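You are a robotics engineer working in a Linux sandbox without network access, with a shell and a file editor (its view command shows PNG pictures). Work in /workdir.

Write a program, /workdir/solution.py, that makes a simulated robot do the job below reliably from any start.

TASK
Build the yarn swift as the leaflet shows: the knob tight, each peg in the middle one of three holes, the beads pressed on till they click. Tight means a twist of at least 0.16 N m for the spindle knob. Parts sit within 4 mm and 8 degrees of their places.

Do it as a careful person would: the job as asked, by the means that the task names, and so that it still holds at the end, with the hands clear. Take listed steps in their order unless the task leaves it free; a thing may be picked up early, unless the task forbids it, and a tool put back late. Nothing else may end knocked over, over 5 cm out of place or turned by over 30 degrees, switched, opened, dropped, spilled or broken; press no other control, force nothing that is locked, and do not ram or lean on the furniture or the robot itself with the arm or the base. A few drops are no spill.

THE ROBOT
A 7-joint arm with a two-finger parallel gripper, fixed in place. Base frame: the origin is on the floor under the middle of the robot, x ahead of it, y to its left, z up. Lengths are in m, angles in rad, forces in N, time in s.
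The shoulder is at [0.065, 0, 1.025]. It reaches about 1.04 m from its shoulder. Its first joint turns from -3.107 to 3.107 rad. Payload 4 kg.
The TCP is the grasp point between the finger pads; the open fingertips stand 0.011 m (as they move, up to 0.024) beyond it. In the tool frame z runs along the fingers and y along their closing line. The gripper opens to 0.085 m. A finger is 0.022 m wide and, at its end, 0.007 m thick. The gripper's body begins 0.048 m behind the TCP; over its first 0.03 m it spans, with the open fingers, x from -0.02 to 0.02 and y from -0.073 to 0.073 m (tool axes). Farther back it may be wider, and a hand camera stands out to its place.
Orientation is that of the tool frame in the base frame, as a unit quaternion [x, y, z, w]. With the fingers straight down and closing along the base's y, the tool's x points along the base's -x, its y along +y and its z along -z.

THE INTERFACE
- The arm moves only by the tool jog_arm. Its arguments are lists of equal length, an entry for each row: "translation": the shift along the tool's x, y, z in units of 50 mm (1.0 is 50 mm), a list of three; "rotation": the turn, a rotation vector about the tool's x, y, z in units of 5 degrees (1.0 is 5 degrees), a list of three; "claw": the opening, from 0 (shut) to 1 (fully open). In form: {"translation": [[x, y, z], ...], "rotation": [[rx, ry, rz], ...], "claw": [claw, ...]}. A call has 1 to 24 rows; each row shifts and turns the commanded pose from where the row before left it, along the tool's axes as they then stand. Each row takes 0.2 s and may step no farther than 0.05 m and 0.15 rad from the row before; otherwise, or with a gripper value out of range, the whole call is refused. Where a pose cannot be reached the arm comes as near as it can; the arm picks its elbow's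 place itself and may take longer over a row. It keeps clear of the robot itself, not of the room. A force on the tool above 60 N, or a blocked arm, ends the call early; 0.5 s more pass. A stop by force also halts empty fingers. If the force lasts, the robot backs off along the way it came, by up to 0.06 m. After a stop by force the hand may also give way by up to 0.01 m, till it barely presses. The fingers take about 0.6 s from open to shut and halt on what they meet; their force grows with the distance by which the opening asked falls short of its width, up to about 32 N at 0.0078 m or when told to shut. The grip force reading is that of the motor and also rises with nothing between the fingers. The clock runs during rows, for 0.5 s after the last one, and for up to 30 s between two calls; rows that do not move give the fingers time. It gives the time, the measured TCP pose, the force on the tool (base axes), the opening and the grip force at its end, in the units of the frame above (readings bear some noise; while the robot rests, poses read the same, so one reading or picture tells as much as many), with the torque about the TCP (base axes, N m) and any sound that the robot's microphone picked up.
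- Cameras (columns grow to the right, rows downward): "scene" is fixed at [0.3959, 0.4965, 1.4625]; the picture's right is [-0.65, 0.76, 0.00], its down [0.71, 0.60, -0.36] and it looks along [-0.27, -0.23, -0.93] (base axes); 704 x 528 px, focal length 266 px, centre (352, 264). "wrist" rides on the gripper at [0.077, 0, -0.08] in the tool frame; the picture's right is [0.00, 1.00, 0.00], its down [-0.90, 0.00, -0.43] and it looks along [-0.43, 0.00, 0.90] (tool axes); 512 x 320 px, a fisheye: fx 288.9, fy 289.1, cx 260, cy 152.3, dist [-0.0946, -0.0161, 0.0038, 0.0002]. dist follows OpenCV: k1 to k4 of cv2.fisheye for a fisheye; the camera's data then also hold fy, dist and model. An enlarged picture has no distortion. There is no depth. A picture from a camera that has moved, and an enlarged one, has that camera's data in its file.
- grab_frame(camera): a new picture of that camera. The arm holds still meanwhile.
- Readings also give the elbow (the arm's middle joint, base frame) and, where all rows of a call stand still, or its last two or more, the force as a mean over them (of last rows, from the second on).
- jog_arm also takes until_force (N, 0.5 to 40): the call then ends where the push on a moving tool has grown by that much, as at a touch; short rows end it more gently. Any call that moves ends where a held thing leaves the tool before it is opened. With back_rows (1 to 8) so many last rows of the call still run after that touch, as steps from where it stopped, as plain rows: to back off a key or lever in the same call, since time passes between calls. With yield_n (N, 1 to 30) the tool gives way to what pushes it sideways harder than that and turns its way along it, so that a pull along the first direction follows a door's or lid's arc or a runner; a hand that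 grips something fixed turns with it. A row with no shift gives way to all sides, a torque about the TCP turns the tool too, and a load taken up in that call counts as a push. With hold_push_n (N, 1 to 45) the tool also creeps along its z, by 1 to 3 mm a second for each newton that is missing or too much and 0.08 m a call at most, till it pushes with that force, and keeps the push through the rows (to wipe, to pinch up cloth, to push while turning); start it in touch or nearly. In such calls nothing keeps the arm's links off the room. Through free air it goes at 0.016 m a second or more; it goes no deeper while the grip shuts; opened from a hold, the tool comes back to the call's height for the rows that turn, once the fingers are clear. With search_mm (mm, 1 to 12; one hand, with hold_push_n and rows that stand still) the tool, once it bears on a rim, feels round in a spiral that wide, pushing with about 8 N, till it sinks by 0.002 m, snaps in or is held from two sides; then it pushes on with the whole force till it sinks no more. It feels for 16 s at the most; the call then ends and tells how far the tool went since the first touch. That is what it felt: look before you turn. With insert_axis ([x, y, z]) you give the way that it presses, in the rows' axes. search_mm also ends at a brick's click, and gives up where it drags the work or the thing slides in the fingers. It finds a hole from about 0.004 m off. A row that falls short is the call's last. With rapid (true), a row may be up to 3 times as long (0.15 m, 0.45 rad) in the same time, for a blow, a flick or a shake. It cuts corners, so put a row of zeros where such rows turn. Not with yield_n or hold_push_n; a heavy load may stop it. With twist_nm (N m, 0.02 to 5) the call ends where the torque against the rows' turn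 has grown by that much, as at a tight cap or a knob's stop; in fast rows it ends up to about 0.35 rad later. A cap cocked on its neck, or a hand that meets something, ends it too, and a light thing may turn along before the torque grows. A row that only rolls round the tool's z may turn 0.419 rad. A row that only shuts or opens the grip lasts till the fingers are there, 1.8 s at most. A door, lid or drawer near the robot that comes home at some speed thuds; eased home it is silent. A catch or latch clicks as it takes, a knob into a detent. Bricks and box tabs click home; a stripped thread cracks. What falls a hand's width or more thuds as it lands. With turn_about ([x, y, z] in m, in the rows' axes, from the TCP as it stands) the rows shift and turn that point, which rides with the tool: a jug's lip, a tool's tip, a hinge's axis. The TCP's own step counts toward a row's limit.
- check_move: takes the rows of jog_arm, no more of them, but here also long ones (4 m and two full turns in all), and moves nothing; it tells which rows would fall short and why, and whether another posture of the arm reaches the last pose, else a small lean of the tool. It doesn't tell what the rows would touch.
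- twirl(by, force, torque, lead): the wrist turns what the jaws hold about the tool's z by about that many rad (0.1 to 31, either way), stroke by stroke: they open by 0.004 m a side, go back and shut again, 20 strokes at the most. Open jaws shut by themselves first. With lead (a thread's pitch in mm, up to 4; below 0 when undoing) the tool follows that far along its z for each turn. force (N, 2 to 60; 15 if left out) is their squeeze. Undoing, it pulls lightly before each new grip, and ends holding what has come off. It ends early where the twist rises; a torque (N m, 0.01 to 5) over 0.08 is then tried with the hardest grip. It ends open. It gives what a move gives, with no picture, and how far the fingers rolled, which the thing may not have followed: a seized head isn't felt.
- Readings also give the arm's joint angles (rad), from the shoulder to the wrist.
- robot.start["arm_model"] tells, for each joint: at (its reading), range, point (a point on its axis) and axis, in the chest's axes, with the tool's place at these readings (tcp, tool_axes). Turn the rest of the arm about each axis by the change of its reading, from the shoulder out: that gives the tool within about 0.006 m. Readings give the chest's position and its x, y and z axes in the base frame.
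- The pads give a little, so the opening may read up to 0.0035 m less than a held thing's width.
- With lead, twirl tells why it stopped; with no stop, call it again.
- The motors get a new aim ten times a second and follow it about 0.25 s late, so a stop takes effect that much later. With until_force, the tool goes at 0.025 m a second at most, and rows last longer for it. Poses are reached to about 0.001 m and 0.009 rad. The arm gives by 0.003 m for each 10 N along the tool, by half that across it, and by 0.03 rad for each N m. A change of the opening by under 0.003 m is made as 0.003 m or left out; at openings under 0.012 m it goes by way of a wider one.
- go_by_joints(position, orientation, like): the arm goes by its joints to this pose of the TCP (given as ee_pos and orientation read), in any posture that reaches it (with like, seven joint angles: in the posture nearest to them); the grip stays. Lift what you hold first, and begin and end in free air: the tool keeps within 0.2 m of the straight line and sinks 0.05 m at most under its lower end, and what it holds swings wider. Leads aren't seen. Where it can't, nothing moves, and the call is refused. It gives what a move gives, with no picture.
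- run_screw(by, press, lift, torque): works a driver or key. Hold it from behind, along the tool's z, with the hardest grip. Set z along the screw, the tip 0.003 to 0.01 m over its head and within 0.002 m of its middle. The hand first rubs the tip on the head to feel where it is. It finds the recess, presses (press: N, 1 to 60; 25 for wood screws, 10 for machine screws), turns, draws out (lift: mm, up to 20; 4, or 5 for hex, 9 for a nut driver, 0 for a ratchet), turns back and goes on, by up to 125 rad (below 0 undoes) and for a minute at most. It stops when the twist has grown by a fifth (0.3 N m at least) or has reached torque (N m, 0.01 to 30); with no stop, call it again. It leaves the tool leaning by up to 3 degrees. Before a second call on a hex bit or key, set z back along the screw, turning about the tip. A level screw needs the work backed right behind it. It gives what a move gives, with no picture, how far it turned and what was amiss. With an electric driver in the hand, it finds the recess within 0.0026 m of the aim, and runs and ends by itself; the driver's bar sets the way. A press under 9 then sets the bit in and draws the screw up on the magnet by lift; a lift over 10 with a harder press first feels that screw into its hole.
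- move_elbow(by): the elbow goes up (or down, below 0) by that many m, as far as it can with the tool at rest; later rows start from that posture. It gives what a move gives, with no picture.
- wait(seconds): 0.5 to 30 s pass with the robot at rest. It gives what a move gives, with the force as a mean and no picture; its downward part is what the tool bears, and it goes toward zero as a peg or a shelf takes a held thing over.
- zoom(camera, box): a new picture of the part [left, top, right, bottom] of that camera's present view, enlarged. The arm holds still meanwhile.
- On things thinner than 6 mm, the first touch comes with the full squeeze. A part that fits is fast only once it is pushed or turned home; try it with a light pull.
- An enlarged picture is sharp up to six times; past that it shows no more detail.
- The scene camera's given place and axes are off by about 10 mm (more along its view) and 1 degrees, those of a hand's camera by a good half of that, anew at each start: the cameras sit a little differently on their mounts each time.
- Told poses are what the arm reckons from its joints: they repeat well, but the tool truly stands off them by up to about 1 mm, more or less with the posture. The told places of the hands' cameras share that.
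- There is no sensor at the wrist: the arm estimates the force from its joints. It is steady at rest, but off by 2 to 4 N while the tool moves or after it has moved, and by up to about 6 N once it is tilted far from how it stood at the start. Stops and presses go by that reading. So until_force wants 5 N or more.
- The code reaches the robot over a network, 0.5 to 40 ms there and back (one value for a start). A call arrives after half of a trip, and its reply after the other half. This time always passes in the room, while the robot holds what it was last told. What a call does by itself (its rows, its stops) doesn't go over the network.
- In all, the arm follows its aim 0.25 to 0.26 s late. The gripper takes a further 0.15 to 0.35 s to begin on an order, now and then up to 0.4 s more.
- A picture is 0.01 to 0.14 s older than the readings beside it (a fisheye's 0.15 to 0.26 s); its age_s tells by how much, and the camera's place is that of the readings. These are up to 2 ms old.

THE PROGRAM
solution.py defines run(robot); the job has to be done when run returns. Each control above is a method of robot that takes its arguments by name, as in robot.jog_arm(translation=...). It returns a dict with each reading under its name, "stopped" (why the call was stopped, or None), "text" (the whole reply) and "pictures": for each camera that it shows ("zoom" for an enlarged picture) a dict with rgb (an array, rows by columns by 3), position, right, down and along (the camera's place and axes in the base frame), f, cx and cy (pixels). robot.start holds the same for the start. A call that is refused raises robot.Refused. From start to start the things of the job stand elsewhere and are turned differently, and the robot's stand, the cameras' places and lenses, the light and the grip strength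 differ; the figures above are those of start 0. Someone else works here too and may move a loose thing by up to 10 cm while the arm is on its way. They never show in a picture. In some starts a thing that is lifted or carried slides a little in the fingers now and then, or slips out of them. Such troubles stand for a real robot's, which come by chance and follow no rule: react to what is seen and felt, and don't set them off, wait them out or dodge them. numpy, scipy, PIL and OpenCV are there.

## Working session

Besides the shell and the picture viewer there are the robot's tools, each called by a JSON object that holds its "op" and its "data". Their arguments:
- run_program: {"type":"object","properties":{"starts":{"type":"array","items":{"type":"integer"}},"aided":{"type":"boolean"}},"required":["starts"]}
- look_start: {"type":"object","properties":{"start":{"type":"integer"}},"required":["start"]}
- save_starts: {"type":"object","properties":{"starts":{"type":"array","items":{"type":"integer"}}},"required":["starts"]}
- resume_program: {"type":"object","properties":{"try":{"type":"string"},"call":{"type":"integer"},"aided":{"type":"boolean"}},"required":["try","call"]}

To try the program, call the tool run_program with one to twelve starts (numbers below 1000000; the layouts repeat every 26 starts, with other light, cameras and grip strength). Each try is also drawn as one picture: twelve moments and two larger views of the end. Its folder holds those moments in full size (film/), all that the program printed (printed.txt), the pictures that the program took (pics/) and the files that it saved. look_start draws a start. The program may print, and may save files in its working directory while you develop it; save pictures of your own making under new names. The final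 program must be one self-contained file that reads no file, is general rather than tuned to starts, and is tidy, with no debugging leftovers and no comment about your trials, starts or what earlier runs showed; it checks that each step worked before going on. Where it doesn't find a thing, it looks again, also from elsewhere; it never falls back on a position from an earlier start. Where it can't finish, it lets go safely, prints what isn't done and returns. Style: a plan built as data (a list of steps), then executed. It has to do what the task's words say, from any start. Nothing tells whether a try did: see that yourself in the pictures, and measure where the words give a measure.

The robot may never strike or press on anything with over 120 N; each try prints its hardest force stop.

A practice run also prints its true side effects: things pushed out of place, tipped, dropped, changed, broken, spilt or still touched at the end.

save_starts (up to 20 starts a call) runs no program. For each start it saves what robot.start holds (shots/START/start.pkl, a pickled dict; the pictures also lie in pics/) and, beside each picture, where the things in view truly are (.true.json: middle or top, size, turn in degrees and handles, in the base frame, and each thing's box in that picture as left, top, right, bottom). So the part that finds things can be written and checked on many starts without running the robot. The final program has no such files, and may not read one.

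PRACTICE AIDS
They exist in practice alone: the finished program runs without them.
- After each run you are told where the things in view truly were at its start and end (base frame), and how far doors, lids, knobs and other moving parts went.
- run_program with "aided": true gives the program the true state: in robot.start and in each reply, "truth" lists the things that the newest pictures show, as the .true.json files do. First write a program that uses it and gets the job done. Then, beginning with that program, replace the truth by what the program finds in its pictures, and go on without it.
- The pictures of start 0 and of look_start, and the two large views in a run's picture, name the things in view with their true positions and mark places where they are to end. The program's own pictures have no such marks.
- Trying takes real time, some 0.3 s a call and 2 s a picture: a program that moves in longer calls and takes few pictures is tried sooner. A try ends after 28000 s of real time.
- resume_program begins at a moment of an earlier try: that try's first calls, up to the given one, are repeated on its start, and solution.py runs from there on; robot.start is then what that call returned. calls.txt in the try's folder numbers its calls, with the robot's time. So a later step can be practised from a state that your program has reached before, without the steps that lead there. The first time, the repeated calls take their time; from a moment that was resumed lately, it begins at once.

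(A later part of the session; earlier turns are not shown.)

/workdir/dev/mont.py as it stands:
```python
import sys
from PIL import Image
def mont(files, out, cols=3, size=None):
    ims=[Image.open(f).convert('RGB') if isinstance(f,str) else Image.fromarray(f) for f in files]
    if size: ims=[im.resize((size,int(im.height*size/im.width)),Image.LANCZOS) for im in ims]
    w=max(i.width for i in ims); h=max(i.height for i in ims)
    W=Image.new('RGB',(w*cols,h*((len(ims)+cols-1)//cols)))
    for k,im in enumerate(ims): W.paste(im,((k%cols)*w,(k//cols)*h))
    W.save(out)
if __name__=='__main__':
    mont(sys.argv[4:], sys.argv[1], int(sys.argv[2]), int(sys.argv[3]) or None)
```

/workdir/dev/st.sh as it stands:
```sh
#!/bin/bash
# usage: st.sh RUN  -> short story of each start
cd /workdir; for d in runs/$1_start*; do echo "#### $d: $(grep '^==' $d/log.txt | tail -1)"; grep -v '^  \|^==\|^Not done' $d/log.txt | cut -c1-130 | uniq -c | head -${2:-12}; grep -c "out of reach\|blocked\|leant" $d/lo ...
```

{"op": "run_program", "data": {"starts": [2,4,5,8,9,10,11,12], "aided": true}}

```text
start 2: the program ran to its end; ended at 1431 s after 1012 calls; force stops 0; side effects: none; picture: runs/041_start2/film.png
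truly, at the start (base frame, m): swift base middle [0.56, 0.428, 0.794], turned -52.0 degrees; ball bearing middle [0.79, 0.265, 0.745], turned -112.0 degrees; thrust washer middle [0.549, 0.128, 0.744], turned 176.0 degrees; brass collar middle [0.742, 0.03, 0.746], turned 85.0 degrees; pale arm middle [0.409, 0.397, 0.751], turned -47.0 degrees; dark arm middle [0.329, 0.379, 0.751], turned -50.0 degrees; yarn peg middle [0.663, 0.15, 0.795], turned 133.0 degrees; yarn rest disc middle [0.293, 0.777, 0.745], turned -23.0 degrees; yarn peg middle [0.699, 0.184, 0.795], turned 133.0 degrees; yarn rest disc middle [0.168, 0.729, 0.745], turned 98.0 degrees; yarn peg middle [0.697, 0.113, 0.795], turned 133.0 degrees; yarn rest disc middle [0.249, 0.586, 0.745], turned -120.0 degrees; yarn peg middle [0.734, 0.148, 0.795], turned 133.0 degrees; yarn rest disc middle [0.42, 0.635, 0.745], turned -18.0 degrees; spindle knob middle [0.611, 0.216, 0.749], turned 113.0 degrees; peg bead middle [0.462, 0.544, 0.75], turned 32.0 degrees
truly, at the end (base frame, m): swift base middle [0.56, 0.428, 0.794], turned -52.0 degrees; brass collar middle [0.56, 0.429, 0.83], turned 111.0 degrees; pale arm middle [0.561, 0.428, 0.813], turned 175.0 degrees; dark arm middle [0.56, 0.428, 0.813], turned -95.0 degrees; yarn peg middle [0.7, 0.417, 0.857], turned 113.0 degrees; yarn rest disc middle [0.549, 0.289, 0.829], turned -104.0 degrees; yarn peg middle [0.421, 0.44, 0.857], turned -156.0 degrees; yarn rest disc middle [0.571, 0.567, 0.829], turned 108.0 degrees; yarn peg middle [0.572, 0.568, 0.857], turned -156.0 degrees; yarn rest disc middle [0.7, 0.417, 0.829], turned 175.0 degrees; yarn peg middle [0.549, 0.289, 0.857], turned 114.0 degrees; yarn rest disc middle [0.421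, 0.44, 0.829], turned 9.0 degrees; spindle knob middle [0.56, 0.428, 0.846], turned 133.0 degrees; peg bead middle [0.549, 0.289, 0.909], turned -3.0 degrees; peg bead middle [0.572, 0.568, 0.909], turned 49.0 degrees; peg bead middle [0.7, 0.417, 0.909], turned -112.0 degrees
ball bearing on the spindle: the fingers missed the ball bearing
ball bearing on the spindle: the ball bearing has been moved
ball bearing on the spindle: the ball bearing doesn't go on
bead 1 on its peg: the swift isn't where it was
The yarn swift is built.

start 4: the program ran to its end; ended at 1013 s after 670 calls; force stops 0; side effects: none; picture: runs/041_start4/film.png
truly, at the start (base frame, m): swift base middle [0.517, 0.55, 0.794], turned 38.0 degrees; ball bearing middle [0.675, 0.048, 0.745], turned 83.0 degrees; thrust washer middle [0.645, 0.423, 0.744], turned -6.0 degrees; brass collar middle [0.578, 0.363, 0.746], turned 10.0 degrees; pale arm middle [0.424, 0.414, 0.751], turned -46.0 degrees; dark arm middle [0.361, 0.365, 0.751], turned -51.0 degrees; yarn peg middle [0.573, 0.146, 0.795], turned 152.0 degrees; yarn rest disc middle [0.197, 0.557, 0.745], turned -109.0 degrees; yarn peg middle [0.596, 0.19, 0.795], turned 152.0 degrees; yarn rest disc middle [0.069, 0.8, 0.745], turned -29.0 degrees; yarn peg middle [0.616, 0.122, 0.795], turned 152.0 degrees; yarn rest disc middle [0.322, 0.639, 0.745], turned -107.0 degrees; yarn peg middle [0.64, 0.166, 0.795], turned 152.0 degrees; yarn rest disc middle [0.415, 0.688, 0.745], turned 166.0 degrees; spindle knob middle [0.717, 0.32, 0.749], turned 150.0 degrees; peg bead middle [0.377, 0.605, 0.75], turned -36.0 degrees
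truly, at the end (base frame, m): swift base middle [0.493, 0.536, 0.794], turned 34.0 degrees; thrust washer middle [0.493, 0.537, 0.797], turned 15.0 degrees; brass collar middle [0.493, 0.536, 0.83], turned -72.0 degrees; pale arm middle [0.493, 0.536, 0.813], turned -173.0 degrees; dark arm middle [0.493, 0.536, 0.813], turned -82.0 degrees; yarn peg middle [0.632, 0.553, 0.857], turned 159.0 degrees; yarn rest disc middle [0.197, 0.557, 0.745], turned -109.0 degrees; yarn peg middle [0.485, 0.748, 0.747], turned 27.0 degrees; yarn rest disc middle [0.069, 0.8, 0.745], turned -29.0 degrees; yarn peg middle [0.472, 0.675, 0.857], turned -95.0 degrees; yarn rest disc middle [0.322, 0.639, 0.745], turned -107.0 degrees; yarn peg middle [0.354, 0.52, 0.857], turned -127.0 degrees; yarn rest disc middle [0.415, 0.688, 0.745], turned 166.0 degrees; spindle knob middle [0.493, 0.536, 0.846], turned 179.0 degrees; peg bead middle [0.377, 0.605, 0.75], turned -36.0 degrees; peg bead middle [0.228, 0.626, 0.75], turned 15.0 degrees
ball bearing on the spindle: the ball bearing doesn't go on
peg 2 in its middle hole: the yarn peg isn't in its place
peg 4 in its middle hole: the yarn peg is nowhere to be seen

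start 5: the program ran to its end; ended at 1761 s after 1270 calls; force stops 0; side effects: none; picture: runs/041_start5/film.png
truly, at the start (base frame, m): swift base middle [0.51, 0.534, 0.794], turned -38.0 degrees; ball bearing middle [0.674, -0.004, 0.745], turned -46.0 degrees; thrust washer middle [0.646, 0.362, 0.744], turned -140.0 degrees; brass collar middle [0.4, 0.376, 0.746], turned -79.0 degrees; pale arm middle [0.38, 0.291, 0.751], turned -46.0 degrees; dark arm middle [0.267, 0.281, 0.751], turned -47.0 degrees; yarn peg middle [0.626, 0.109, 0.795], turned 165.0 degrees; yarn rest disc middle [0.057, 0.69, 0.745], turned 163.0 degrees; yarn peg middle [0.639, 0.157, 0.795], turned 165.0 degrees; yarn rest disc middle [0.032, 0.577, 0.745], turned 176.0 degrees; yarn peg middle [0.675, 0.096, 0.795], turned 165.0 degrees; yarn rest disc middle [0.195, 0.742, 0.745], turned -173.0 degrees; yarn peg middle [0.688, 0.144, 0.795], turned 165.0 degrees; yarn rest disc middle [0.353, 0.506, 0.745], turned -141.0 degrees; spindle knob middle [0.591, 0.399, 0.749], turned 32.0 degrees; peg bead middle [0.471, 0.41, 0.75], turned 5.0 degrees
truly, at the end (base frame, m): swift base middle [0.472, 0.517, 0.794], turned -33.0 degrees; brass collar middle [0.473, 0.517, 0.83], turned -149.0 degrees; pale arm middle [0.472, 0.517, 0.813], turned -16.0 degrees; dark arm middle [0.473, 0.517, 0.813], turned -105.0 degrees; yarn peg middle [0.607, 0.479, 0.857], turned -134.0 degrees; yarn rest disc middle [0.509, 0.652, 0.829], turned 147.0 degrees; yarn peg middle [0.509, 0.652, 0.857], turned -120.0 degrees; yarn rest disc middle [0.607, 0.479, 0.829], turned 164.0 degrees; yarn peg middle [0.338, 0.555, 0.857], turned -125.0 degrees; yarn rest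 disc middle [0.338, 0.555, 0.829], turned -174.0 degrees; yarn peg middle [0.436, 0.382, 0.857], turned -134.0 degrees; yarn rest disc middle [0.436, 0.381, 0.829], turned -41.0 degrees; spindle knob middle [0.472, 0.517, 0.846], turned 41.0 degrees; peg bead middle [0.571, 0.328, 0.75], turned 15.0 degrees; peg bead middle [0.509, 0.652, 0.909], turned 58.0 degrees; peg bead middle [0.265, 0.762, 0.751], turned 52.0 degrees
bead 3 on its peg: the swift isn't where it was
bead 3 on its peg: the swift isn't where it was
bead 3 on its peg: the swift isn't where it was
bead 3 on its peg: the swift isn't where it was
bead 3 on its peg: the swift isn't where it was
bead 3 on its peg: the swift isn't where it was
bead 3 on its peg: the peg bead isn't in its place
bead 3 on its peg: the swift isn't where it was

start 8: the program ran to its end; ended at 1435 s after 940 calls; force stops 0; side effects: none; picture: runs/041_start8/film.png
truly, at the start (base frame, m): swift base middle [0.386, 0.553, 0.794], turned -124.0 degrees; ball bearing middle [0.408, 0.291, 0.745], turned -7.0 degrees; thrust washer middle [0.639, -0.057, 0.744], turned 167.0 degrees; brass collar middle [0.447, 0.117, 0.746], turned -123.0 degrees; pale arm middle [0.609, 0.283, 0.751], turned -34.0 degrees; dark arm middle [0.209, 0.263, 0.751], turned -48.0 degrees; yarn peg middle [0.485, 0.049, 0.795], turned 129.0 degrees; yarn rest disc middle [0.199, 0.478, 0.745], turned -121.0 degrees; yarn peg middle [0.524, 0.08, 0.795], turned 129.0 degrees; yarn rest disc middle [0.109, 0.524, 0.745], turned -99.0 degrees; yarn peg middle [0.517, 0.01, 0.795], turned 129.0 degrees; yarn rest disc middle [0.141, 0.61, 0.745], turned 38.0 degrees; yarn peg middle [0.556, 0.041, 0.795], turned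 129.0 degrees; yarn rest disc middle [0.028, 0.592, 0.745], turned 135.0 degrees; spindle knob middle [0.337, 0.257, 0.749], turned 76.0 degrees; peg bead middle [0.288, 0.405, 0.75], turned 69.0 degrees
truly, at the end (base frame, m): swift base middle [0.385, 0.552, 0.794], turned -124.0 degrees; brass collar middle [0.385, 0.552, 0.83], turned -40.0 degrees; pale arm middle [0.386, 0.552, 0.813], turned -1.0 degrees; dark arm middle [0.385, 0.552, 0.813], turned -91.0 degrees; yarn peg middle [0.525, 0.549, 0.857], turned -141.0 degrees; yarn rest disc middle [0.525, 0.549, 0.829], turned -92.0 degrees; yarn peg middle [0.246, 0.556, 0.857], turned -141.0 degrees; yarn rest disc middle [0.389, 0.692, 0.829], turned -85.0 degrees; yarn peg middle [0.389, 0.692, 0.857], turned -142.0 degrees; yarn rest disc middle [0.383, 0.413, 0.829], turned 97.0 degrees; yarn peg middle [0.382, 0.413, 0.857], turned -141.0 degrees; yarn rest disc middle [0.246, 0.556, 0.829], turned 134.0 degrees; spindle knob middle [0.385, 0.552, 0.846], turned 78.0 degrees; peg bead middle [0.525, 0.549, 0.909], turned 98.0 degrees; peg bead middle [0.389, 0.692, 0.909], turned -8.0 degrees; peg bead middle [0.246, 0.556, 0.909], turned -45.0 degrees
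ball bearing on the spindle: the ball bearing doesn't go on
The yarn swift is built.

start 9: the program ran to its end; ended at 1423 s after 942 calls; force stops 0; side effects: none; picture: runs/041_start9/film.png
truly, at the start (base frame, m): swift base middle [0.355, 0.51, 0.794], turned 24.0 degrees; ball bearing middle [0.643, 0.162, 0.745], turned -27.0 degrees; thrust washer middle [0.567, 0.031, 0.744], turned -84.0 degrees; brass collar middle [0.619, 0.443, 0.746], turned -14.0 degrees; pale arm middle [0.269, 0.385, 0.751], turned -44.0 degrees; dark arm middle [0.23, 0.309, 0.751], turned -45.0 degrees; yarn peg middle [0.435, 0.198, 0.795], turned 138.0 degrees; yarn rest disc middle [0.14, 0.788, 0.745], turned 150.0 degrees; yarn peg middle [0.468, 0.235, 0.795], turned 138.0 degrees; yarn rest disc middle [0.209, 0.693, 0.745], turned -36.0 degrees; yarn peg middle [0.472, 0.165, 0.795], turned 138.0 degrees; yarn rest disc middle [-0.041, 0.761, 0.745], turned -156.0 degrees; yarn peg middle [0.505, 0.202, 0.795], turned 138.0 degrees; yarn rest disc middle [0.088, 0.551, 0.745], turned -38.0 degrees; spindle knob middle [0.603, 0.231, 0.749], turned -143.0 degrees; peg bead middle [0.398, 0.327, 0.75], turned 76.0 degrees
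truly, at the end (base frame, m): swift base middle [0.355, 0.51, 0.794], turned 23.0 degrees; thrust washer middle [0.355, 0.511, 0.797], turned -34.0 degrees; brass collar middle [0.355, 0.511, 0.83], turned 17.0 degrees; pale arm middle [0.355, 0.511, 0.813], turned -164.0 degrees; dark arm middle [0.355, 0.511, 0.813], turned -74.0 degrees; yarn peg middle [0.489, 0.549, 0.857], turned 138.0 degrees; yarn rest disc middle [0.22, 0.472, 0.829], turned 166.0 degrees; yarn peg middle [0.22, 0.472, 0.857], turned -132.0 degrees; yarn rest disc middle [0.317, 0.645, 0.829], turned -4.0 degrees; yarn peg middle [0.317, 0.645, 0.857], turned -132.0 degrees; yarn rest disc middle [0.393, 0.377, 0.829], turned 115.0 degrees; yarn peg middle [0.393, 0.377, 0.857], turned 142.0 degrees; yarn rest disc middle [0.488, 0.55, 0.829], turned -96.0 degrees; spindle knob middle [0.355, 0.51, 0.846], turned -101.0 degrees; peg bead middle [0.317, 0.645, 0.909], turned 137.0 degrees; peg bead middle [0.393, 0.377, 0.909], turned 155.0 degrees
ball bearing on the spindle: the ball bearing doesn't go on
The yarn swift is built.

start 10: the program ran to its end; ended at 1501 s after 1021 calls; force stops 0; side effects: none; picture: runs/041_start10/film.png
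truly, at the start (base frame, m): swift base middle [0.344, 0.568, 0.794], turned -40.0 degrees; ball bearing middle [0.463, 0.102, 0.745], turned 147.0 degrees; thrust washer middle [0.488, 0.319, 0.744], turned 173.0 degrees; brass collar middle [0.531, 0.443, 0.746], turned -122.0 degrees; pale arm middle [0.251, 0.424, 0.751], turned -39.0 degrees; dark arm middle [0.139, 0.406, 0.751], turned -47.0 degrees; yarn peg middle [0.492, 0.177, 0.795], turned 149.0 degrees; yarn rest disc middle [0.105, 0.678, 0.745], turned -54.0 degrees; yarn peg middle [0.518, 0.22, 0.795], turned 149.0 degrees; yarn rest disc middle [0.005, 0.645, 0.745], turned -40.0 degrees; yarn peg middle [0.535, 0.151, 0.795], turned 149.0 degrees; yarn rest disc middle [0.212, 0.614, 0.745], turned 41.0 degrees; yarn peg middle [0.561, 0.194, 0.795], turned 149.0 degrees; yarn rest disc middle [-0.104, 0.657, 0.745], turned 150.0 degrees; spindle knob middle [0.414, 0.366, 0.749], turned 26.0 degrees; peg bead middle [0.397, 0.441, 0.75], turned 141.0 degrees
truly, at the end (base frame, m): swift base middle [0.319, 0.559, 0.794], turned -43.0 degrees; brass collar middle [0.319, 0.56, 0.83], turned -100.0 degrees; pale arm middle [0.319, 0.559, 0.813], turned -172.0 degrees; dark arm middle [0.319, 0.56, 0.813], turned -82.0 degrees; yarn peg middle [0.458, 0.58, 0.857], turned -127.0 degrees; yarn rest disc middle [0.181, 0.54, 0.829], turned -31.0 degrees; yarn peg middle [0.181, 0.539, 0.857], turned -126.0 degrees; yarn rest disc middle [0.298, 0.697, 0.829], turned -39.0 degrees; yarn peg middle [0.299, 0.698, 0.857], turned -128.0 degrees; yarn rest disc middle [0.458, 0.58, 0.829], turned 65.0 degrees; yarn peg middle [0.34, 0.422, 0.857], turned -127.0 degrees; yarn rest disc middle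 [0.34, 0.421, 0.829], turned 53.0 degrees; spindle knob middle [0.319, 0.559, 0.846], turned 92.0 degrees; peg bead middle [0.34, 0.422, 0.909], turned 89.0 degrees; peg bead middle [0.181, 0.539, 0.909], turned -126.0 degrees; peg bead middle [0.458, 0.58, 0.909], turned -149.0 degrees
bead 1 on its peg: the swift isn't where it was
bead 2 on its peg: the swift isn't where it was
The yarn swift is built.

start 11: the program ran to its end; ended at 1374 s after 936 calls; force stops 0; side effects: none; picture: runs/041_start11/film.png
truly, at the start (base frame, m): swift base middle [0.428, 0.535, 0.794], turned -132.0 degrees; ball bearing middle [0.534, 0.465, 0.745], turned -77.0 degrees; thrust washer middle [0.652, 0.206, 0.744], turned 12.0 degrees; brass collar middle [0.598, 0.292, 0.746], turned -80.0 degrees; pale arm middle [0.273, 0.406, 0.751], turned -46.0 degrees; dark arm middle [0.242, 0.322, 0.751], turned -49.0 degrees; yarn peg middle [0.507, 0.103, 0.795], turned 129.0 degrees; yarn rest disc middle [0.131, 0.633, 0.745], turned -168.0 degrees; yarn peg middle [0.546, 0.134, 0.795], turned 129.0 degrees; yarn rest disc middle [-0.015, 0.612, 0.745], turned 138.0 degrees; yarn peg middle [0.538, 0.064, 0.795], turned 129.0 degrees; yarn rest disc middle [-0.002, 0.753, 0.745], turned -150.0 degrees; yarn peg middle [0.577, 0.095, 0.795], turned 129.0 degrees; yarn rest disc middle [0.174, 0.812, 0.745], turned 92.0 degrees; spindle knob middle [0.456, 0.317, 0.749], turned -30.0 degrees; peg bead middle [0.312, 0.619, 0.75], turned -46.0 degrees
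truly, at the end (base frame, m): swift base middle [0.429, 0.535, 0.794], turned -132.0 degrees; brass collar middle [0.429, 0.536, 0.83], turned -41.0 degrees; pale arm middle [0.429, 0.536, 0.813], turned -170.0 degrees; dark arm middle [0.429, 0.536, 0.813], turned -80.0 degrees; yarn peg middle [0.566, 0.559, 0.857], turned 139.0 degrees; yarn rest disc middle [0.566, 0.559, 0.829], turned 127.0 degrees; yarn peg middle [0.291, 0.512, 0.857], turned -146.0 degrees; yarn rest disc middle [0.406, 0.673, 0.829], turned 146.0 degrees; yarn peg middle [0.405, 0.674, 0.857], turned -131.0 degrees; yarn rest disc middle [0.452, 0.399, 0.829], turned 114.0 degrees; yarn peg middle [0.453, 0.398, 0.857], turned 139.0 degrees; yarn rest disc middle [0.292, 0.512, 0.829], turned 102.0 degrees; spindle knob middle [0.429, 0.535, 0.846], turned 3.0 degrees; peg bead middle [0.453, 0.398, 0.909], turned -108.0 degrees; peg bead middle [0.405, 0.674, 0.909], turned -165.0 degrees; peg bead middle [0.291, 0.512, 0.909], turned 47.0 degrees
The yarn swift is built.

start 12: the program ran to its end; ended at 730 s after 525 calls; force stops 0; side effects: none; picture: runs/041_start12/film.png
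truly, at the start (base frame, m): swift base middle [0.387, 0.585, 0.794], turned -53.0 degrees; ball bearing middle [0.412, 0.363, 0.745], turned -116.0 degrees; thrust washer middle [0.685, 0.307, 0.744], turned 171.0 degrees; brass collar middle [0.371, 0.422, 0.746], turned 63.0 degrees; pale arm middle [0.246, 0.406, 0.751], turned -45.0 degrees; dark arm middle [0.274, 0.284, 0.751], turned -43.0 degrees; yarn peg middle [0.581, 0.036, 0.795], turned 171.0 degrees; yarn rest disc middle [0.033, 0.648, 0.745], turned -132.0 degrees; yarn peg middle [0.589, 0.085, 0.795], turned 171.0 degrees; yarn rest disc middle [0.202, 0.739, 0.745], turned 113.0 degrees; yarn peg middle [0.63, 0.028, 0.795], turned 171.0 degrees; yarn rest disc middle [0.11, 0.628, 0.745], turned -52.0 degrees; yarn peg middle [0.639, 0.077, 0.795], turned 171.0 degrees; yarn rest disc middle [0.024, 0.545, 0.745], turned -115.0 degrees; spindle knob middle [0.564, 0.299, 0.749], turned -42.0 degrees; peg bead middle [0.304, 0.437, 0.75], turned 37.0 degrees
truly, at the end (base frame, m): swift base middle [0.387, 0.586, 0.794], turned -53.0 degrees; thrust washer middle [0.387, 0.586, 0.798], turned -153.0 degrees; brass collar middle [0.489, 0.423, 0.746], turned 47.0 degrees; pale arm middle [0.387, 0.586, 0.814], turned 167.0 degrees; dark arm middle [0.326, 0.509, 0.815], turned 79.0 degrees; yarn peg middle [0.581, 0.036, 0.795], turned 171.0 degrees; yarn rest disc middle [0.033, 0.648, 0.745], turned -132.0 degrees; yarn peg middle [0.589, 0.085, 0.795], turned 171.0 degrees; yarn rest disc middle [0.202, 0.739, 0.745], turned 113.0 degrees; yarn peg middle [0.63, 0.028, 0.795], turned 171.0 degrees; yarn rest disc middle [0.138, 0.72, 0.745], turned -40.0 degrees; yarn peg middle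 [0.639, 0.077, 0.795], turned 171.0 degrees; yarn rest disc middle [0.024, 0.545, 0.745], turned -115.0 degrees; spindle knob middle [0.564, 0.299, 0.749], turned -42.0 degrees; peg bead middle [-0.053, 0.631, 0.75], turned 168.0 degrees; peg bead middle [0.058, 0.707, 0.75], turned -74.0 degrees
dark arm across it, notch down: the dark arm doesn't go on
dark arm across it, notch down: the dark arm doesn't go on
dark arm across it, notch down: there is no free place on the table
dark arm across it, notch down: there is no free place on the table
dark arm across it, notch down: there is no free place on the table
dark arm across it, notch down: there is no free place on the table
dark arm across it, notch down: there is no free place on the table
dark arm across it, notch down: there is no free place on the table
```

```bash
cd /workdir; dev/st.sh 041 20
```

```text
#### runs/041_start10: == hand clear  t=1498
      1 bead 1 on its peg: the swift isn't where it was
      1 bead 2 on its peg: the swift isn't where it was
      1 The yarn swift is built.
   reach-or-block lines: 0
#### runs/041_start11: == hand clear  t=1371
      1 The yarn swift is built.
   reach-or-block lines: 0
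#### runs/041_start12: == dark arm across it, notch down  t=728
      1 calibrate the hand camera: too few views of the disc
      2 dark arm across it, notch down: the dark arm doesn't go on
      6 dark arm across it, notch down: there is no free place on the table
   reach-or-block lines: 0
#### runs/041_start2: == hand clear  t=1427
      1 ball bearing on the spindle: the fingers missed the ball bearing
      1 ball bearing on the spindle: the ball bearing has been moved
      1 ball bearing on the spindle: the ball bearing doesn't go on
      1 bead 1 on its peg: the swift isn't where it was
      1 The yarn swift is built.
   reach-or-block lines: 0
#### runs/041_start4: == peg 4 in its middle hole  t=933
      1 ball bearing on the spindle: the ball bearing doesn't go on
      1 peg 2 in its middle hole: the yarn peg isn't in its place
      1 peg 4 in its middle hole: the yarn peg is nowhere to be seen
   reach-or-block lines: 0
#### runs/041_start5: == bead 3 on its peg  t=1658
      1 ball bearing on the spindle: the ball bearing doesn't go on
      1 disc 4 over its peg: the part slipped out of the fingers
      6 bead 3 on its peg: the swift isn't where it was
      1 bead 3 on its peg: the peg bead isn't in its place
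      1 bead 3 on its peg: the swift isn't where it was
   reach-or-block lines: 0
#### runs/041_start8: == hand clear  t=1431
      1 ball bearing on the spindle: the ball bearing doesn't go on
      1 The yarn swift is built.
   reach-or-block lines: 0
#### runs/041_start9: == hand clear  t=1419
      1 ball bearing on the spindle: the ball bearing doesn't go on
      1 The yarn swift is built.
   reach-or-block lines: 0
```

```bash
cd /workdir; d=runs/041_start12; grep -n '^==\|^[a-zA-Z]' $d/log.txt | tail -30; awk '/== dark arm/{f=1} f' $d/log.txt | sed 's/ el \[.*q \[[^]]*\]//' | cut -c1-220 | head -170
```

```text
2:== find the table  t=0
3:== calibrate the hand camera  t=0
177:calibrate the hand camera: too few views of the disc
178:== calibrate the hand camera  t=128
355:== find the parts  t=256
484:== make room round the base  t=331
541:== ball bearing on the spindle  t=400
573:== thrust washer on the bearing  t=447
601:== pale arm, notch up  t=486
638:== dark arm across it, notch down  t=537
677:dark arm across it, notch down: the dark arm doesn't go on
678:== dark arm across it, notch down  t=635
713:dark arm across it, notch down: the dark arm doesn't go on
714:== dark arm across it, notch down  t=728
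715:dark arm across it, notch down: there is no free place on the table
716:== dark arm across it, notch down  t=728
717:dark arm across it, notch down: there is no free place on the table
718:== dark arm across it, notch down  t=728
719:dark arm across it, notch down: there is no free place on the table
720:== dark arm across it, notch down  t=728
721:dark arm across it, notch down: there is no free place on the table
722:== dark arm across it, notch down  t=728
723:dark arm across it, notch down: there is no free place on the table
724:== dark arm across it, notch down  t=728
725:dark arm across it, notch down: there is no free place on the table
726:Not done: dark arm across it, notch down; brass collar on the arms; knob, screwed tight; peg 1 in its middle hole; peg 2 in its middle hole; peg 3 in its middle hole; peg 4 in its middle hole; check the pegs; disc 1 over its peg; disc 2 over its peg; disc 3 over its peg; disc 4 over its peg; bead 1 on its peg; bead 1 pressed till it clicks; bead 2 on its peg; bead 2 pressed till it clicks; bead 3 on its peg; bead 3 pressed till it clicks; bead 4 on its peg; bead 4 pressed till it clicks; check the discs and beads
== dark arm across it, notch down  t=537
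   t539.0 [382.6 586.1 207.8] F [-0.8 -1.2 -0.1] w40.8  
   t541.9 [358.7 386.7 207.6] F [1.2 0.1 1.3] w40.8  
   t543.6 [310.  258.9 208.2] F [-0.4  0.1  0.5] w40.8  
   t544.3 [310.1 259.3 207.9] F [-0.5 -0.1  0.4] w40.8  
   t545.8 [310.1 259.3 207.9] F [-0.5  0.1  0.3] w85.2  
   t546.9 [310.1 259.3 207.9] F [-0.5  0.1  0.1] w85.2  
   t548.6 [310.1 259.3 207.9] F [-0.5  0.   0.3] w41.6  
   t550.4 [278.8 281.9  85.5] F [0.4 0.2 1.4] w41.6  
   t551.4 [279.1 281.9  86. ] F [0.4 0.5 1.4] w41.6  
   v117 dark arm q0.67 n208 at [303.85 258.53  -1.33] d [-0.27  0.11 -1.33] rot [ 0.    0.   -0.03]
   t553.3 [278.6 281.5  69.1] F [ 0.6 -0.4  1. ] w41.6  
   t556.0 [278.5 282.1  26.4] F [0.6 0.  0.1] w41.6  
   t557.1 [278.5 281.8  26.3] F [ 0.  -0.3  0.4] w30.0  
   t558.8 [278.7 281.6  59.2] F [ 0.3 -0.8 -1.8] w30.0  
   t560.4 [279.  281.7 161.8] F [ 0.5 -0.8 -1.3] w30.0  
   t565.4 [329.2 457.3 161.8] F [ 0.4  0.1 -0.5] w30.0  
   t568.8 [338.4 559.5 161.6] F [ 2.6 -0.2 -1. ] w30.0  
   t569.6 [338.7 558.6 154.1] F [ 1.2 -0.8 -0.6] w30.0  
   t570.6 [338.6 558.8 154.2] F [ 1.3 -0.8 -0.6] w30.0  
   v118 pale arm q0.93 n410 at [387.36 585.94  62.  ] d [-0.59  0.02  0.  ] rot [0.   0.   0.08]
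   t571.8 [338.6 558.8 154.2] F [ 1.3 -0.8 -0.6] w30.0  
   v119 dark arm q0.63 n90 at [343.61 589.77 127.13] d [-0.44 -3.32 -0.89] rot [ 0.05 -0.19  0.1 ]
   v119 pale arm q0.93 n209 at [387.57 585.62  62.  ] d [ 0.21 -0.32  0.  ] rot [0.   0.   0.01]
   v119 base q0.88 n94 at [387.41 585.59  -0.  ] d [-0.16 -0.03  0.  ] rot [0. 0. 0.]
   t573.4 [382.2 554.8 146.9] F [-1.5  0.9 -1.2] w30.0  
   t574.8 [382.7 554.3 139.7] F [-0.7 -0.2 -1.5] w30.0  
   t576.6 [382.6 555.2 134.5] F [ 0.2 -0.4  1.2] w30.0 stopped in row 6: the force on the tool changed by as much as was aske 
   t578.0 [382.9 555.1 134.4] F [-0.3 -1.4  0.8] w30.0 stopped in row 4: the force on the tool changed by as much as was aske 
   t595.1 [380.5 559.  133.1] F [-2.1 -2.6  7. ] w30.0  {'the tool went since the first touch': [-0.0024, 0.0039, -0.0011]}
   t596.7 [381.  558.  125.3] F [-0.7 -1.6  0. ] w30.0 stopped in row 5: the force on the tool changed by as much as was aske 
   t598.0 [381.6 557.3 125.1] F [-0.2 -2.5 -0.1] w30.0 stopped in row 4: the force on the tool changed by as much as was aske 
   t605.7 [376.5 550.7 121.3] F [ 3.2 -3.6  6.5] w30.0  {'the tool went since the first touch': [-0.0048, -0.0067, -0.0037]}
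   t607.0 [375.9 550.3 121.1] F [ 0.  -0.6  0.4] w30.0 stopped in row 4: the force on the tool changed by as much as was aske 
   t617.8 [366.1 547.8 118.4] F [-1.5 -1.6  5.3] w30.0  {'the tool went since the first touch': [-0.0099, -0.0028, -0.0027]}
   t619.1 [366.3 547.2 118.2] F [-0.3  0.2 -1.6] w30.0 stopped in row 4: the force on the tool changed by as much as was aske 
   t628.5 [358.7 546.8 101.6] F [-0.8 -0.1  0.8] w30.0 stopped in row 4: it sank and bears again, or is held from two sides;  {'the tool went since the first touch': [-0.0072, -0.0001, -0.0167]}
   t629.9 [358.9 546.8 101.4] F [-0.4 -0.3  1.2] w30.0 stopped in row 4: the force on the tool changed by as much as was aske 
   t635.2 [359.  547.7 147.7] F [ 0.5 -1.1 -1.4] w30.0  
dark arm across it, notch down: the dark arm doesn't go on
== dark arm across it, notch down  t=635
   t636.0 [338.6 561.4 155. ] F [ 0.1 -0.5 -2.6] w30.0  
   t637.1 [338.3 561.7 154.9] F [ 0.2 -0.3 -2.3] w30.0  
   v120 pale arm q0.93 n410 at [388.02 586.77  62.  ] d [0.61 1.18 0.  ] rot [ 0.    0.   -3.43]
   t638.2 [338.3 561.7 154.9] F [ 0.3 -0.5 -2.4] w30.0  
   v121 pale arm q0.93 n410 at [388.02 586.8   62.  ] d [-0.    0.03  0.  ] rot [0. 0. 0.]
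   t639.3 [337.2 566.3 155.2] F [-0.5 -1.1 -2.2] w30.0  
   t640.4 [337.2 566.2 155.3] F [-0.5 -1.1 -2.1] w30.0  
   v122 pale arm q0.95 n410 at [387.85 586.9   62.  ] d [-0.17  0.11  0.  ] rot [ 0.    0.   -0.02]
   t641.5 [337.2 566.2 155.3] F [-0.4 -1.1 -2.1] w30.0  
   v123 dark arm q0.18 n87 at [348.08 596.3  127.67] d [ 4.15 -0.43 -0.44] rot [-2.04  0.44 -0.3 ]
   v123 dark arm q0.22 n87 at [347.68 595.12 124.53] d [ 3.75 -1.62 -3.58] rot [-2.47  0.51  0.07]
   v123 dark arm q0.27 n95 at [346.96 590.49 121.79] d [ 3.   -6.24 -0.32] rot [-0.25 -0.21  0.25]
   v123 dark arm q0.22 n87 at [349.35 599.44 118.88] d [ 5.97  5.37 -3.57] rot [ 2.79 -0.64 -0.67]
   v123 dark arm q0.45 n127 at [345.95 599.63 146.25] d [ 1.72  1.44 12.04] rot [ 2.94 -0.26  2.  ]
   v123 dark arm q0.12 n129 at [343.14 585.88 119.09] d [ 0.65 -4.08  1.98] rot [-1.64  0.14  0.01]
   v123 dark arm q0.65 n193 at [343.95 596.86 138.43] d [-0.29 -1.48 -2.58] rot [-2.77  0.77 -0.02]
   v123 pale arm q0.98 n205 at [388.07 586.52  62.  ] d [ 0.22 -0.38  0.  ] rot [ 0.    0.   -0.02]
   v123 base q0.92 n90 at [387.45 586.03  -0.  ] d [-0.62 -0.49  0.  ] rot [0. 0. 0.]
   t643.8 [381.7 564.1 147.2] F [-0.4  0.8 -1.4] w30.0  
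   t645.1 [383.2 563.8 140.1] F [-0.6  0.2 -1.5] w30.0  
   t646.3 [383.2 563.8 139.2] F [-0.6  0.  -1.4] w30.0  
   t647.4 [382.4 563.9 139.3] F [-0.5 -0.4 -1.9] w30.0  
   t649.2 [382.7 564.6 134.7] F [ 0.1 -2.1  1.3] w30.0 stopped in row 6: the force on the tool changed by as much as was aske 
   t650.5 [382.3 564.3 134.5] F [-0.2 -2.1  1. ] w30.0 stopped in row 4: the force on the tool changed by as much as was aske 
   t667.6 [384.4 567.1 133.2] F [-3.8  0.9  6.2] w30.0  {'the tool went since the first touch': [0.0019, 0.0025, -0.0012]}
   t669.0 [385.8 565.7 132.3] F [-0.7  0.5 -0.6] w30.0 stopped in row 4: the force on the tool changed by as much as was aske 
   t686.3 [388.6 562.6 128.3] F [2.5 1.1 6.7] w30.0  {'the tool went since the first touch': [0.0028, -0.0026, -0.0014]}
   t688.2 [388.1 561.5 120. ] F [-0.6 -1.3  2.2] w30.0 stopped in row 7: the force on the tool changed by as much as was aske 
   t689.5 [387.  561.1 120. ] F [ 0.1 -1.1  2.4] w30.0 stopped in row 4: the force on the tool changed by as much as was aske 
   t704.0 [382.  553.4 115.8] F [ 0.6 -5.5  6.2] w30.0  {'the tool went since the first touch': [-0.0051, -0.0077, -0.0043]}
   t705.5 [381.8 553.1 115.6] F [-1.3 -2.6  0.9] w30.0 stopped in row 5: the force on the tool changed by as much as was aske 
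   t722.6 [378.1 553.1 114.3] F [-0.5 -2.5  7. ] w30.0  {'the tool went since the first touch': [-0.0038, -0.0002, -0.0015]}
   t724.1 [378.2 553.  114.3] F [ 0.3 -1.3  0.9] w30.0 stopped in row 5: the force on the tool changed by as much as was aske 
   t728.0 [377.8 553.5 147.1] F [ 0.9 -0.5 -1.8] w30.0  
dark arm across it, notch down: the dark arm doesn't go on
== dark arm across it, notch down  t=728
dark arm across it, notch down: there is no free place on the table
== dark arm across it, notch down  t=728
dark arm across it, notch down: there is no free place on the table
== dark arm across it, notch down  t=728
dark arm across it, notch down: there is no free place on the table
== dark arm across it, notch down  t=728
dark arm across it, notch down: there is no free place on the table
== dark arm across it, notch down  t=728
dark arm across it, notch down: there is no free place on the table
== dark arm across it, notch down  t=728
dark arm across it, notch down: there is no free place on the table
Not done: dark arm across it, notch down; brass collar on the arms; knob, screwed tight; peg 1 in its middle hole; peg 2 in its middle hole; peg 3 in its middle hole; peg 4 in its middle hole; check the pegs; disc 1 over
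   t729.5 [377.8 553.6 147. ] F [ 0.4 -1.  -0.5] w41.2  
```

```bash
cd /workdir; d=runs/041_start12; python3 dev/mont.py /tmp/m.jpg 2 760 $d/v117.jpg $d/v119.jpg $d/v123.jpg $d/v118.jpg; grep -h "dark arm q" runs/0{31,35,41}_start*/log.txt | grep -v " -[01]\.[0-9]*\] d\|  [01]\.[0-9 ]*\] d" | awk '$7>100 || $8>100 || $9>100' | grep " 1[12][0-9]\.[0-9]* *\] d" | cut -c1-140
```

```text
   v64 dark arm q0.88 n120 at [319.48 485.31 127.43] d [-0.23 -0.42 -0.49] rot [-0.06  0.16  0.18]
   v69 dark arm q0.85 n126 at [456.19 467.87 128.1 ] d [-0.14 -0.19 -0.48] rot [ 0.15 -0.19 -0.18]
   v64 dark arm q0.96 n127 at [522.57 270.64 127.23] d [-0.15  0.19 -0.66] rot [-0.2  -0.19  0.19]
   v76 dark arm q0.90 n127 at [440.9  523.34 127.31] d [-0.19 -0.2  -0.32] rot [-0.16  0.4  -0.05]
   v77 dark arm q0.90 n104 at [477.32 518.02 128.64] d [-0.21  0.41  0.05] rot [ 0.01  0.38 -0.14]
   v82 dark arm q0.88 n113 at [516.62 430.77 127.81] d [ 0.32 -0.34 -0.14] rot [-0.17  0.03 -0.03]
   v63 dark arm q0.88 n94 at [512.65 254.3  127.4 ] d [-0.29  0.39 -0.68] rot [0.16 0.15 0.02]
   v63 dark arm q0.77 n125 at [372.45 438.82 127.93] d [-1.77 -0.07 -0.26] rot [ 0.73  4.79 -0.03]
   v63 dark arm q0.96 n124 at [329.65 541.95 127.31] d [-0.64 -0.11 -0.61] rot [-0.22  0.38  0.06]
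   v65 dark arm q0.84 n126 at [310.7  499.92 128.39] d [-0.11  0.74  0.49] rot [-0.22 -0.65 -0.15]
   v66 dark arm q0.87 n125 at [277.29 551.26 128.  ] d [-0.07 -0.31  0.26] rot [-0.19  0.19  0.09]
   v68 dark arm q0.84 n116 at [385.91 528.84 128.13] d [0.44 0.37 0.02] rot [ 0.06 -0.9  -0.02]
   v119 dark arm q0.63 n90 at [343.61 589.77 127.13] d [-0.44 -3.32 -0.89] rot [ 0.05 -0.19  0.1 ]
   v123 dark arm q0.18 n87 at [348.08 596.3  127.67] d [ 4.15 -0.43 -0.44] rot [-2.04  0.44 -0.3 ]
   v123 dark arm q0.22 n87 at [347.68 595.12 124.53] d [ 3.75 -1.62 -3.58] rot [-2.47  0.51  0.07]
   v123 dark arm q0.27 n95 at [346.96 590.49 121.79] d [ 3.   -6.24 -0.32] rot [-0.25 -0.21  0.25]
   v123 dark arm q0.22 n87 at [349.35 599.44 118.88] d [ 5.97  5.37 -3.57] rot [ 2.79 -0.64 -0.67]
   v123 dark arm q0.12 n129 at [343.14 585.88 119.09] d [ 0.65 -4.08  1.98] rot [-1.64  0.14  0.01]
   v87 dark arm q0.87 n111 at [516.37 430.53 126.88] d [ 0.2  -0.39 -0.84] rot [-0.15 -0.03  0.04]
   v79 dark arm q0.89 n103 at [448.74 532.09 128.35] d [-0.14 -0.44 -0.11] rot [-0.11  0.38 -0.03]
   v74 dark arm q0.94 n127 at [428.14 519.91 127.57] d [-0.11 -0.09 -0.13] rot [-0.05  0.19  0.06]
   v63 dark arm q0.96 n122 at [340.63 553.28 127.24] d [-0.5  -0.5  -0.59] rot [-0.12  0.19  0.11]
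   v66 dark arm q0.83 n126 at [311.71 501.16 127.67] d [-0.39  0.48 -0.59] rot [-0.42 -0.04  0.04]
```

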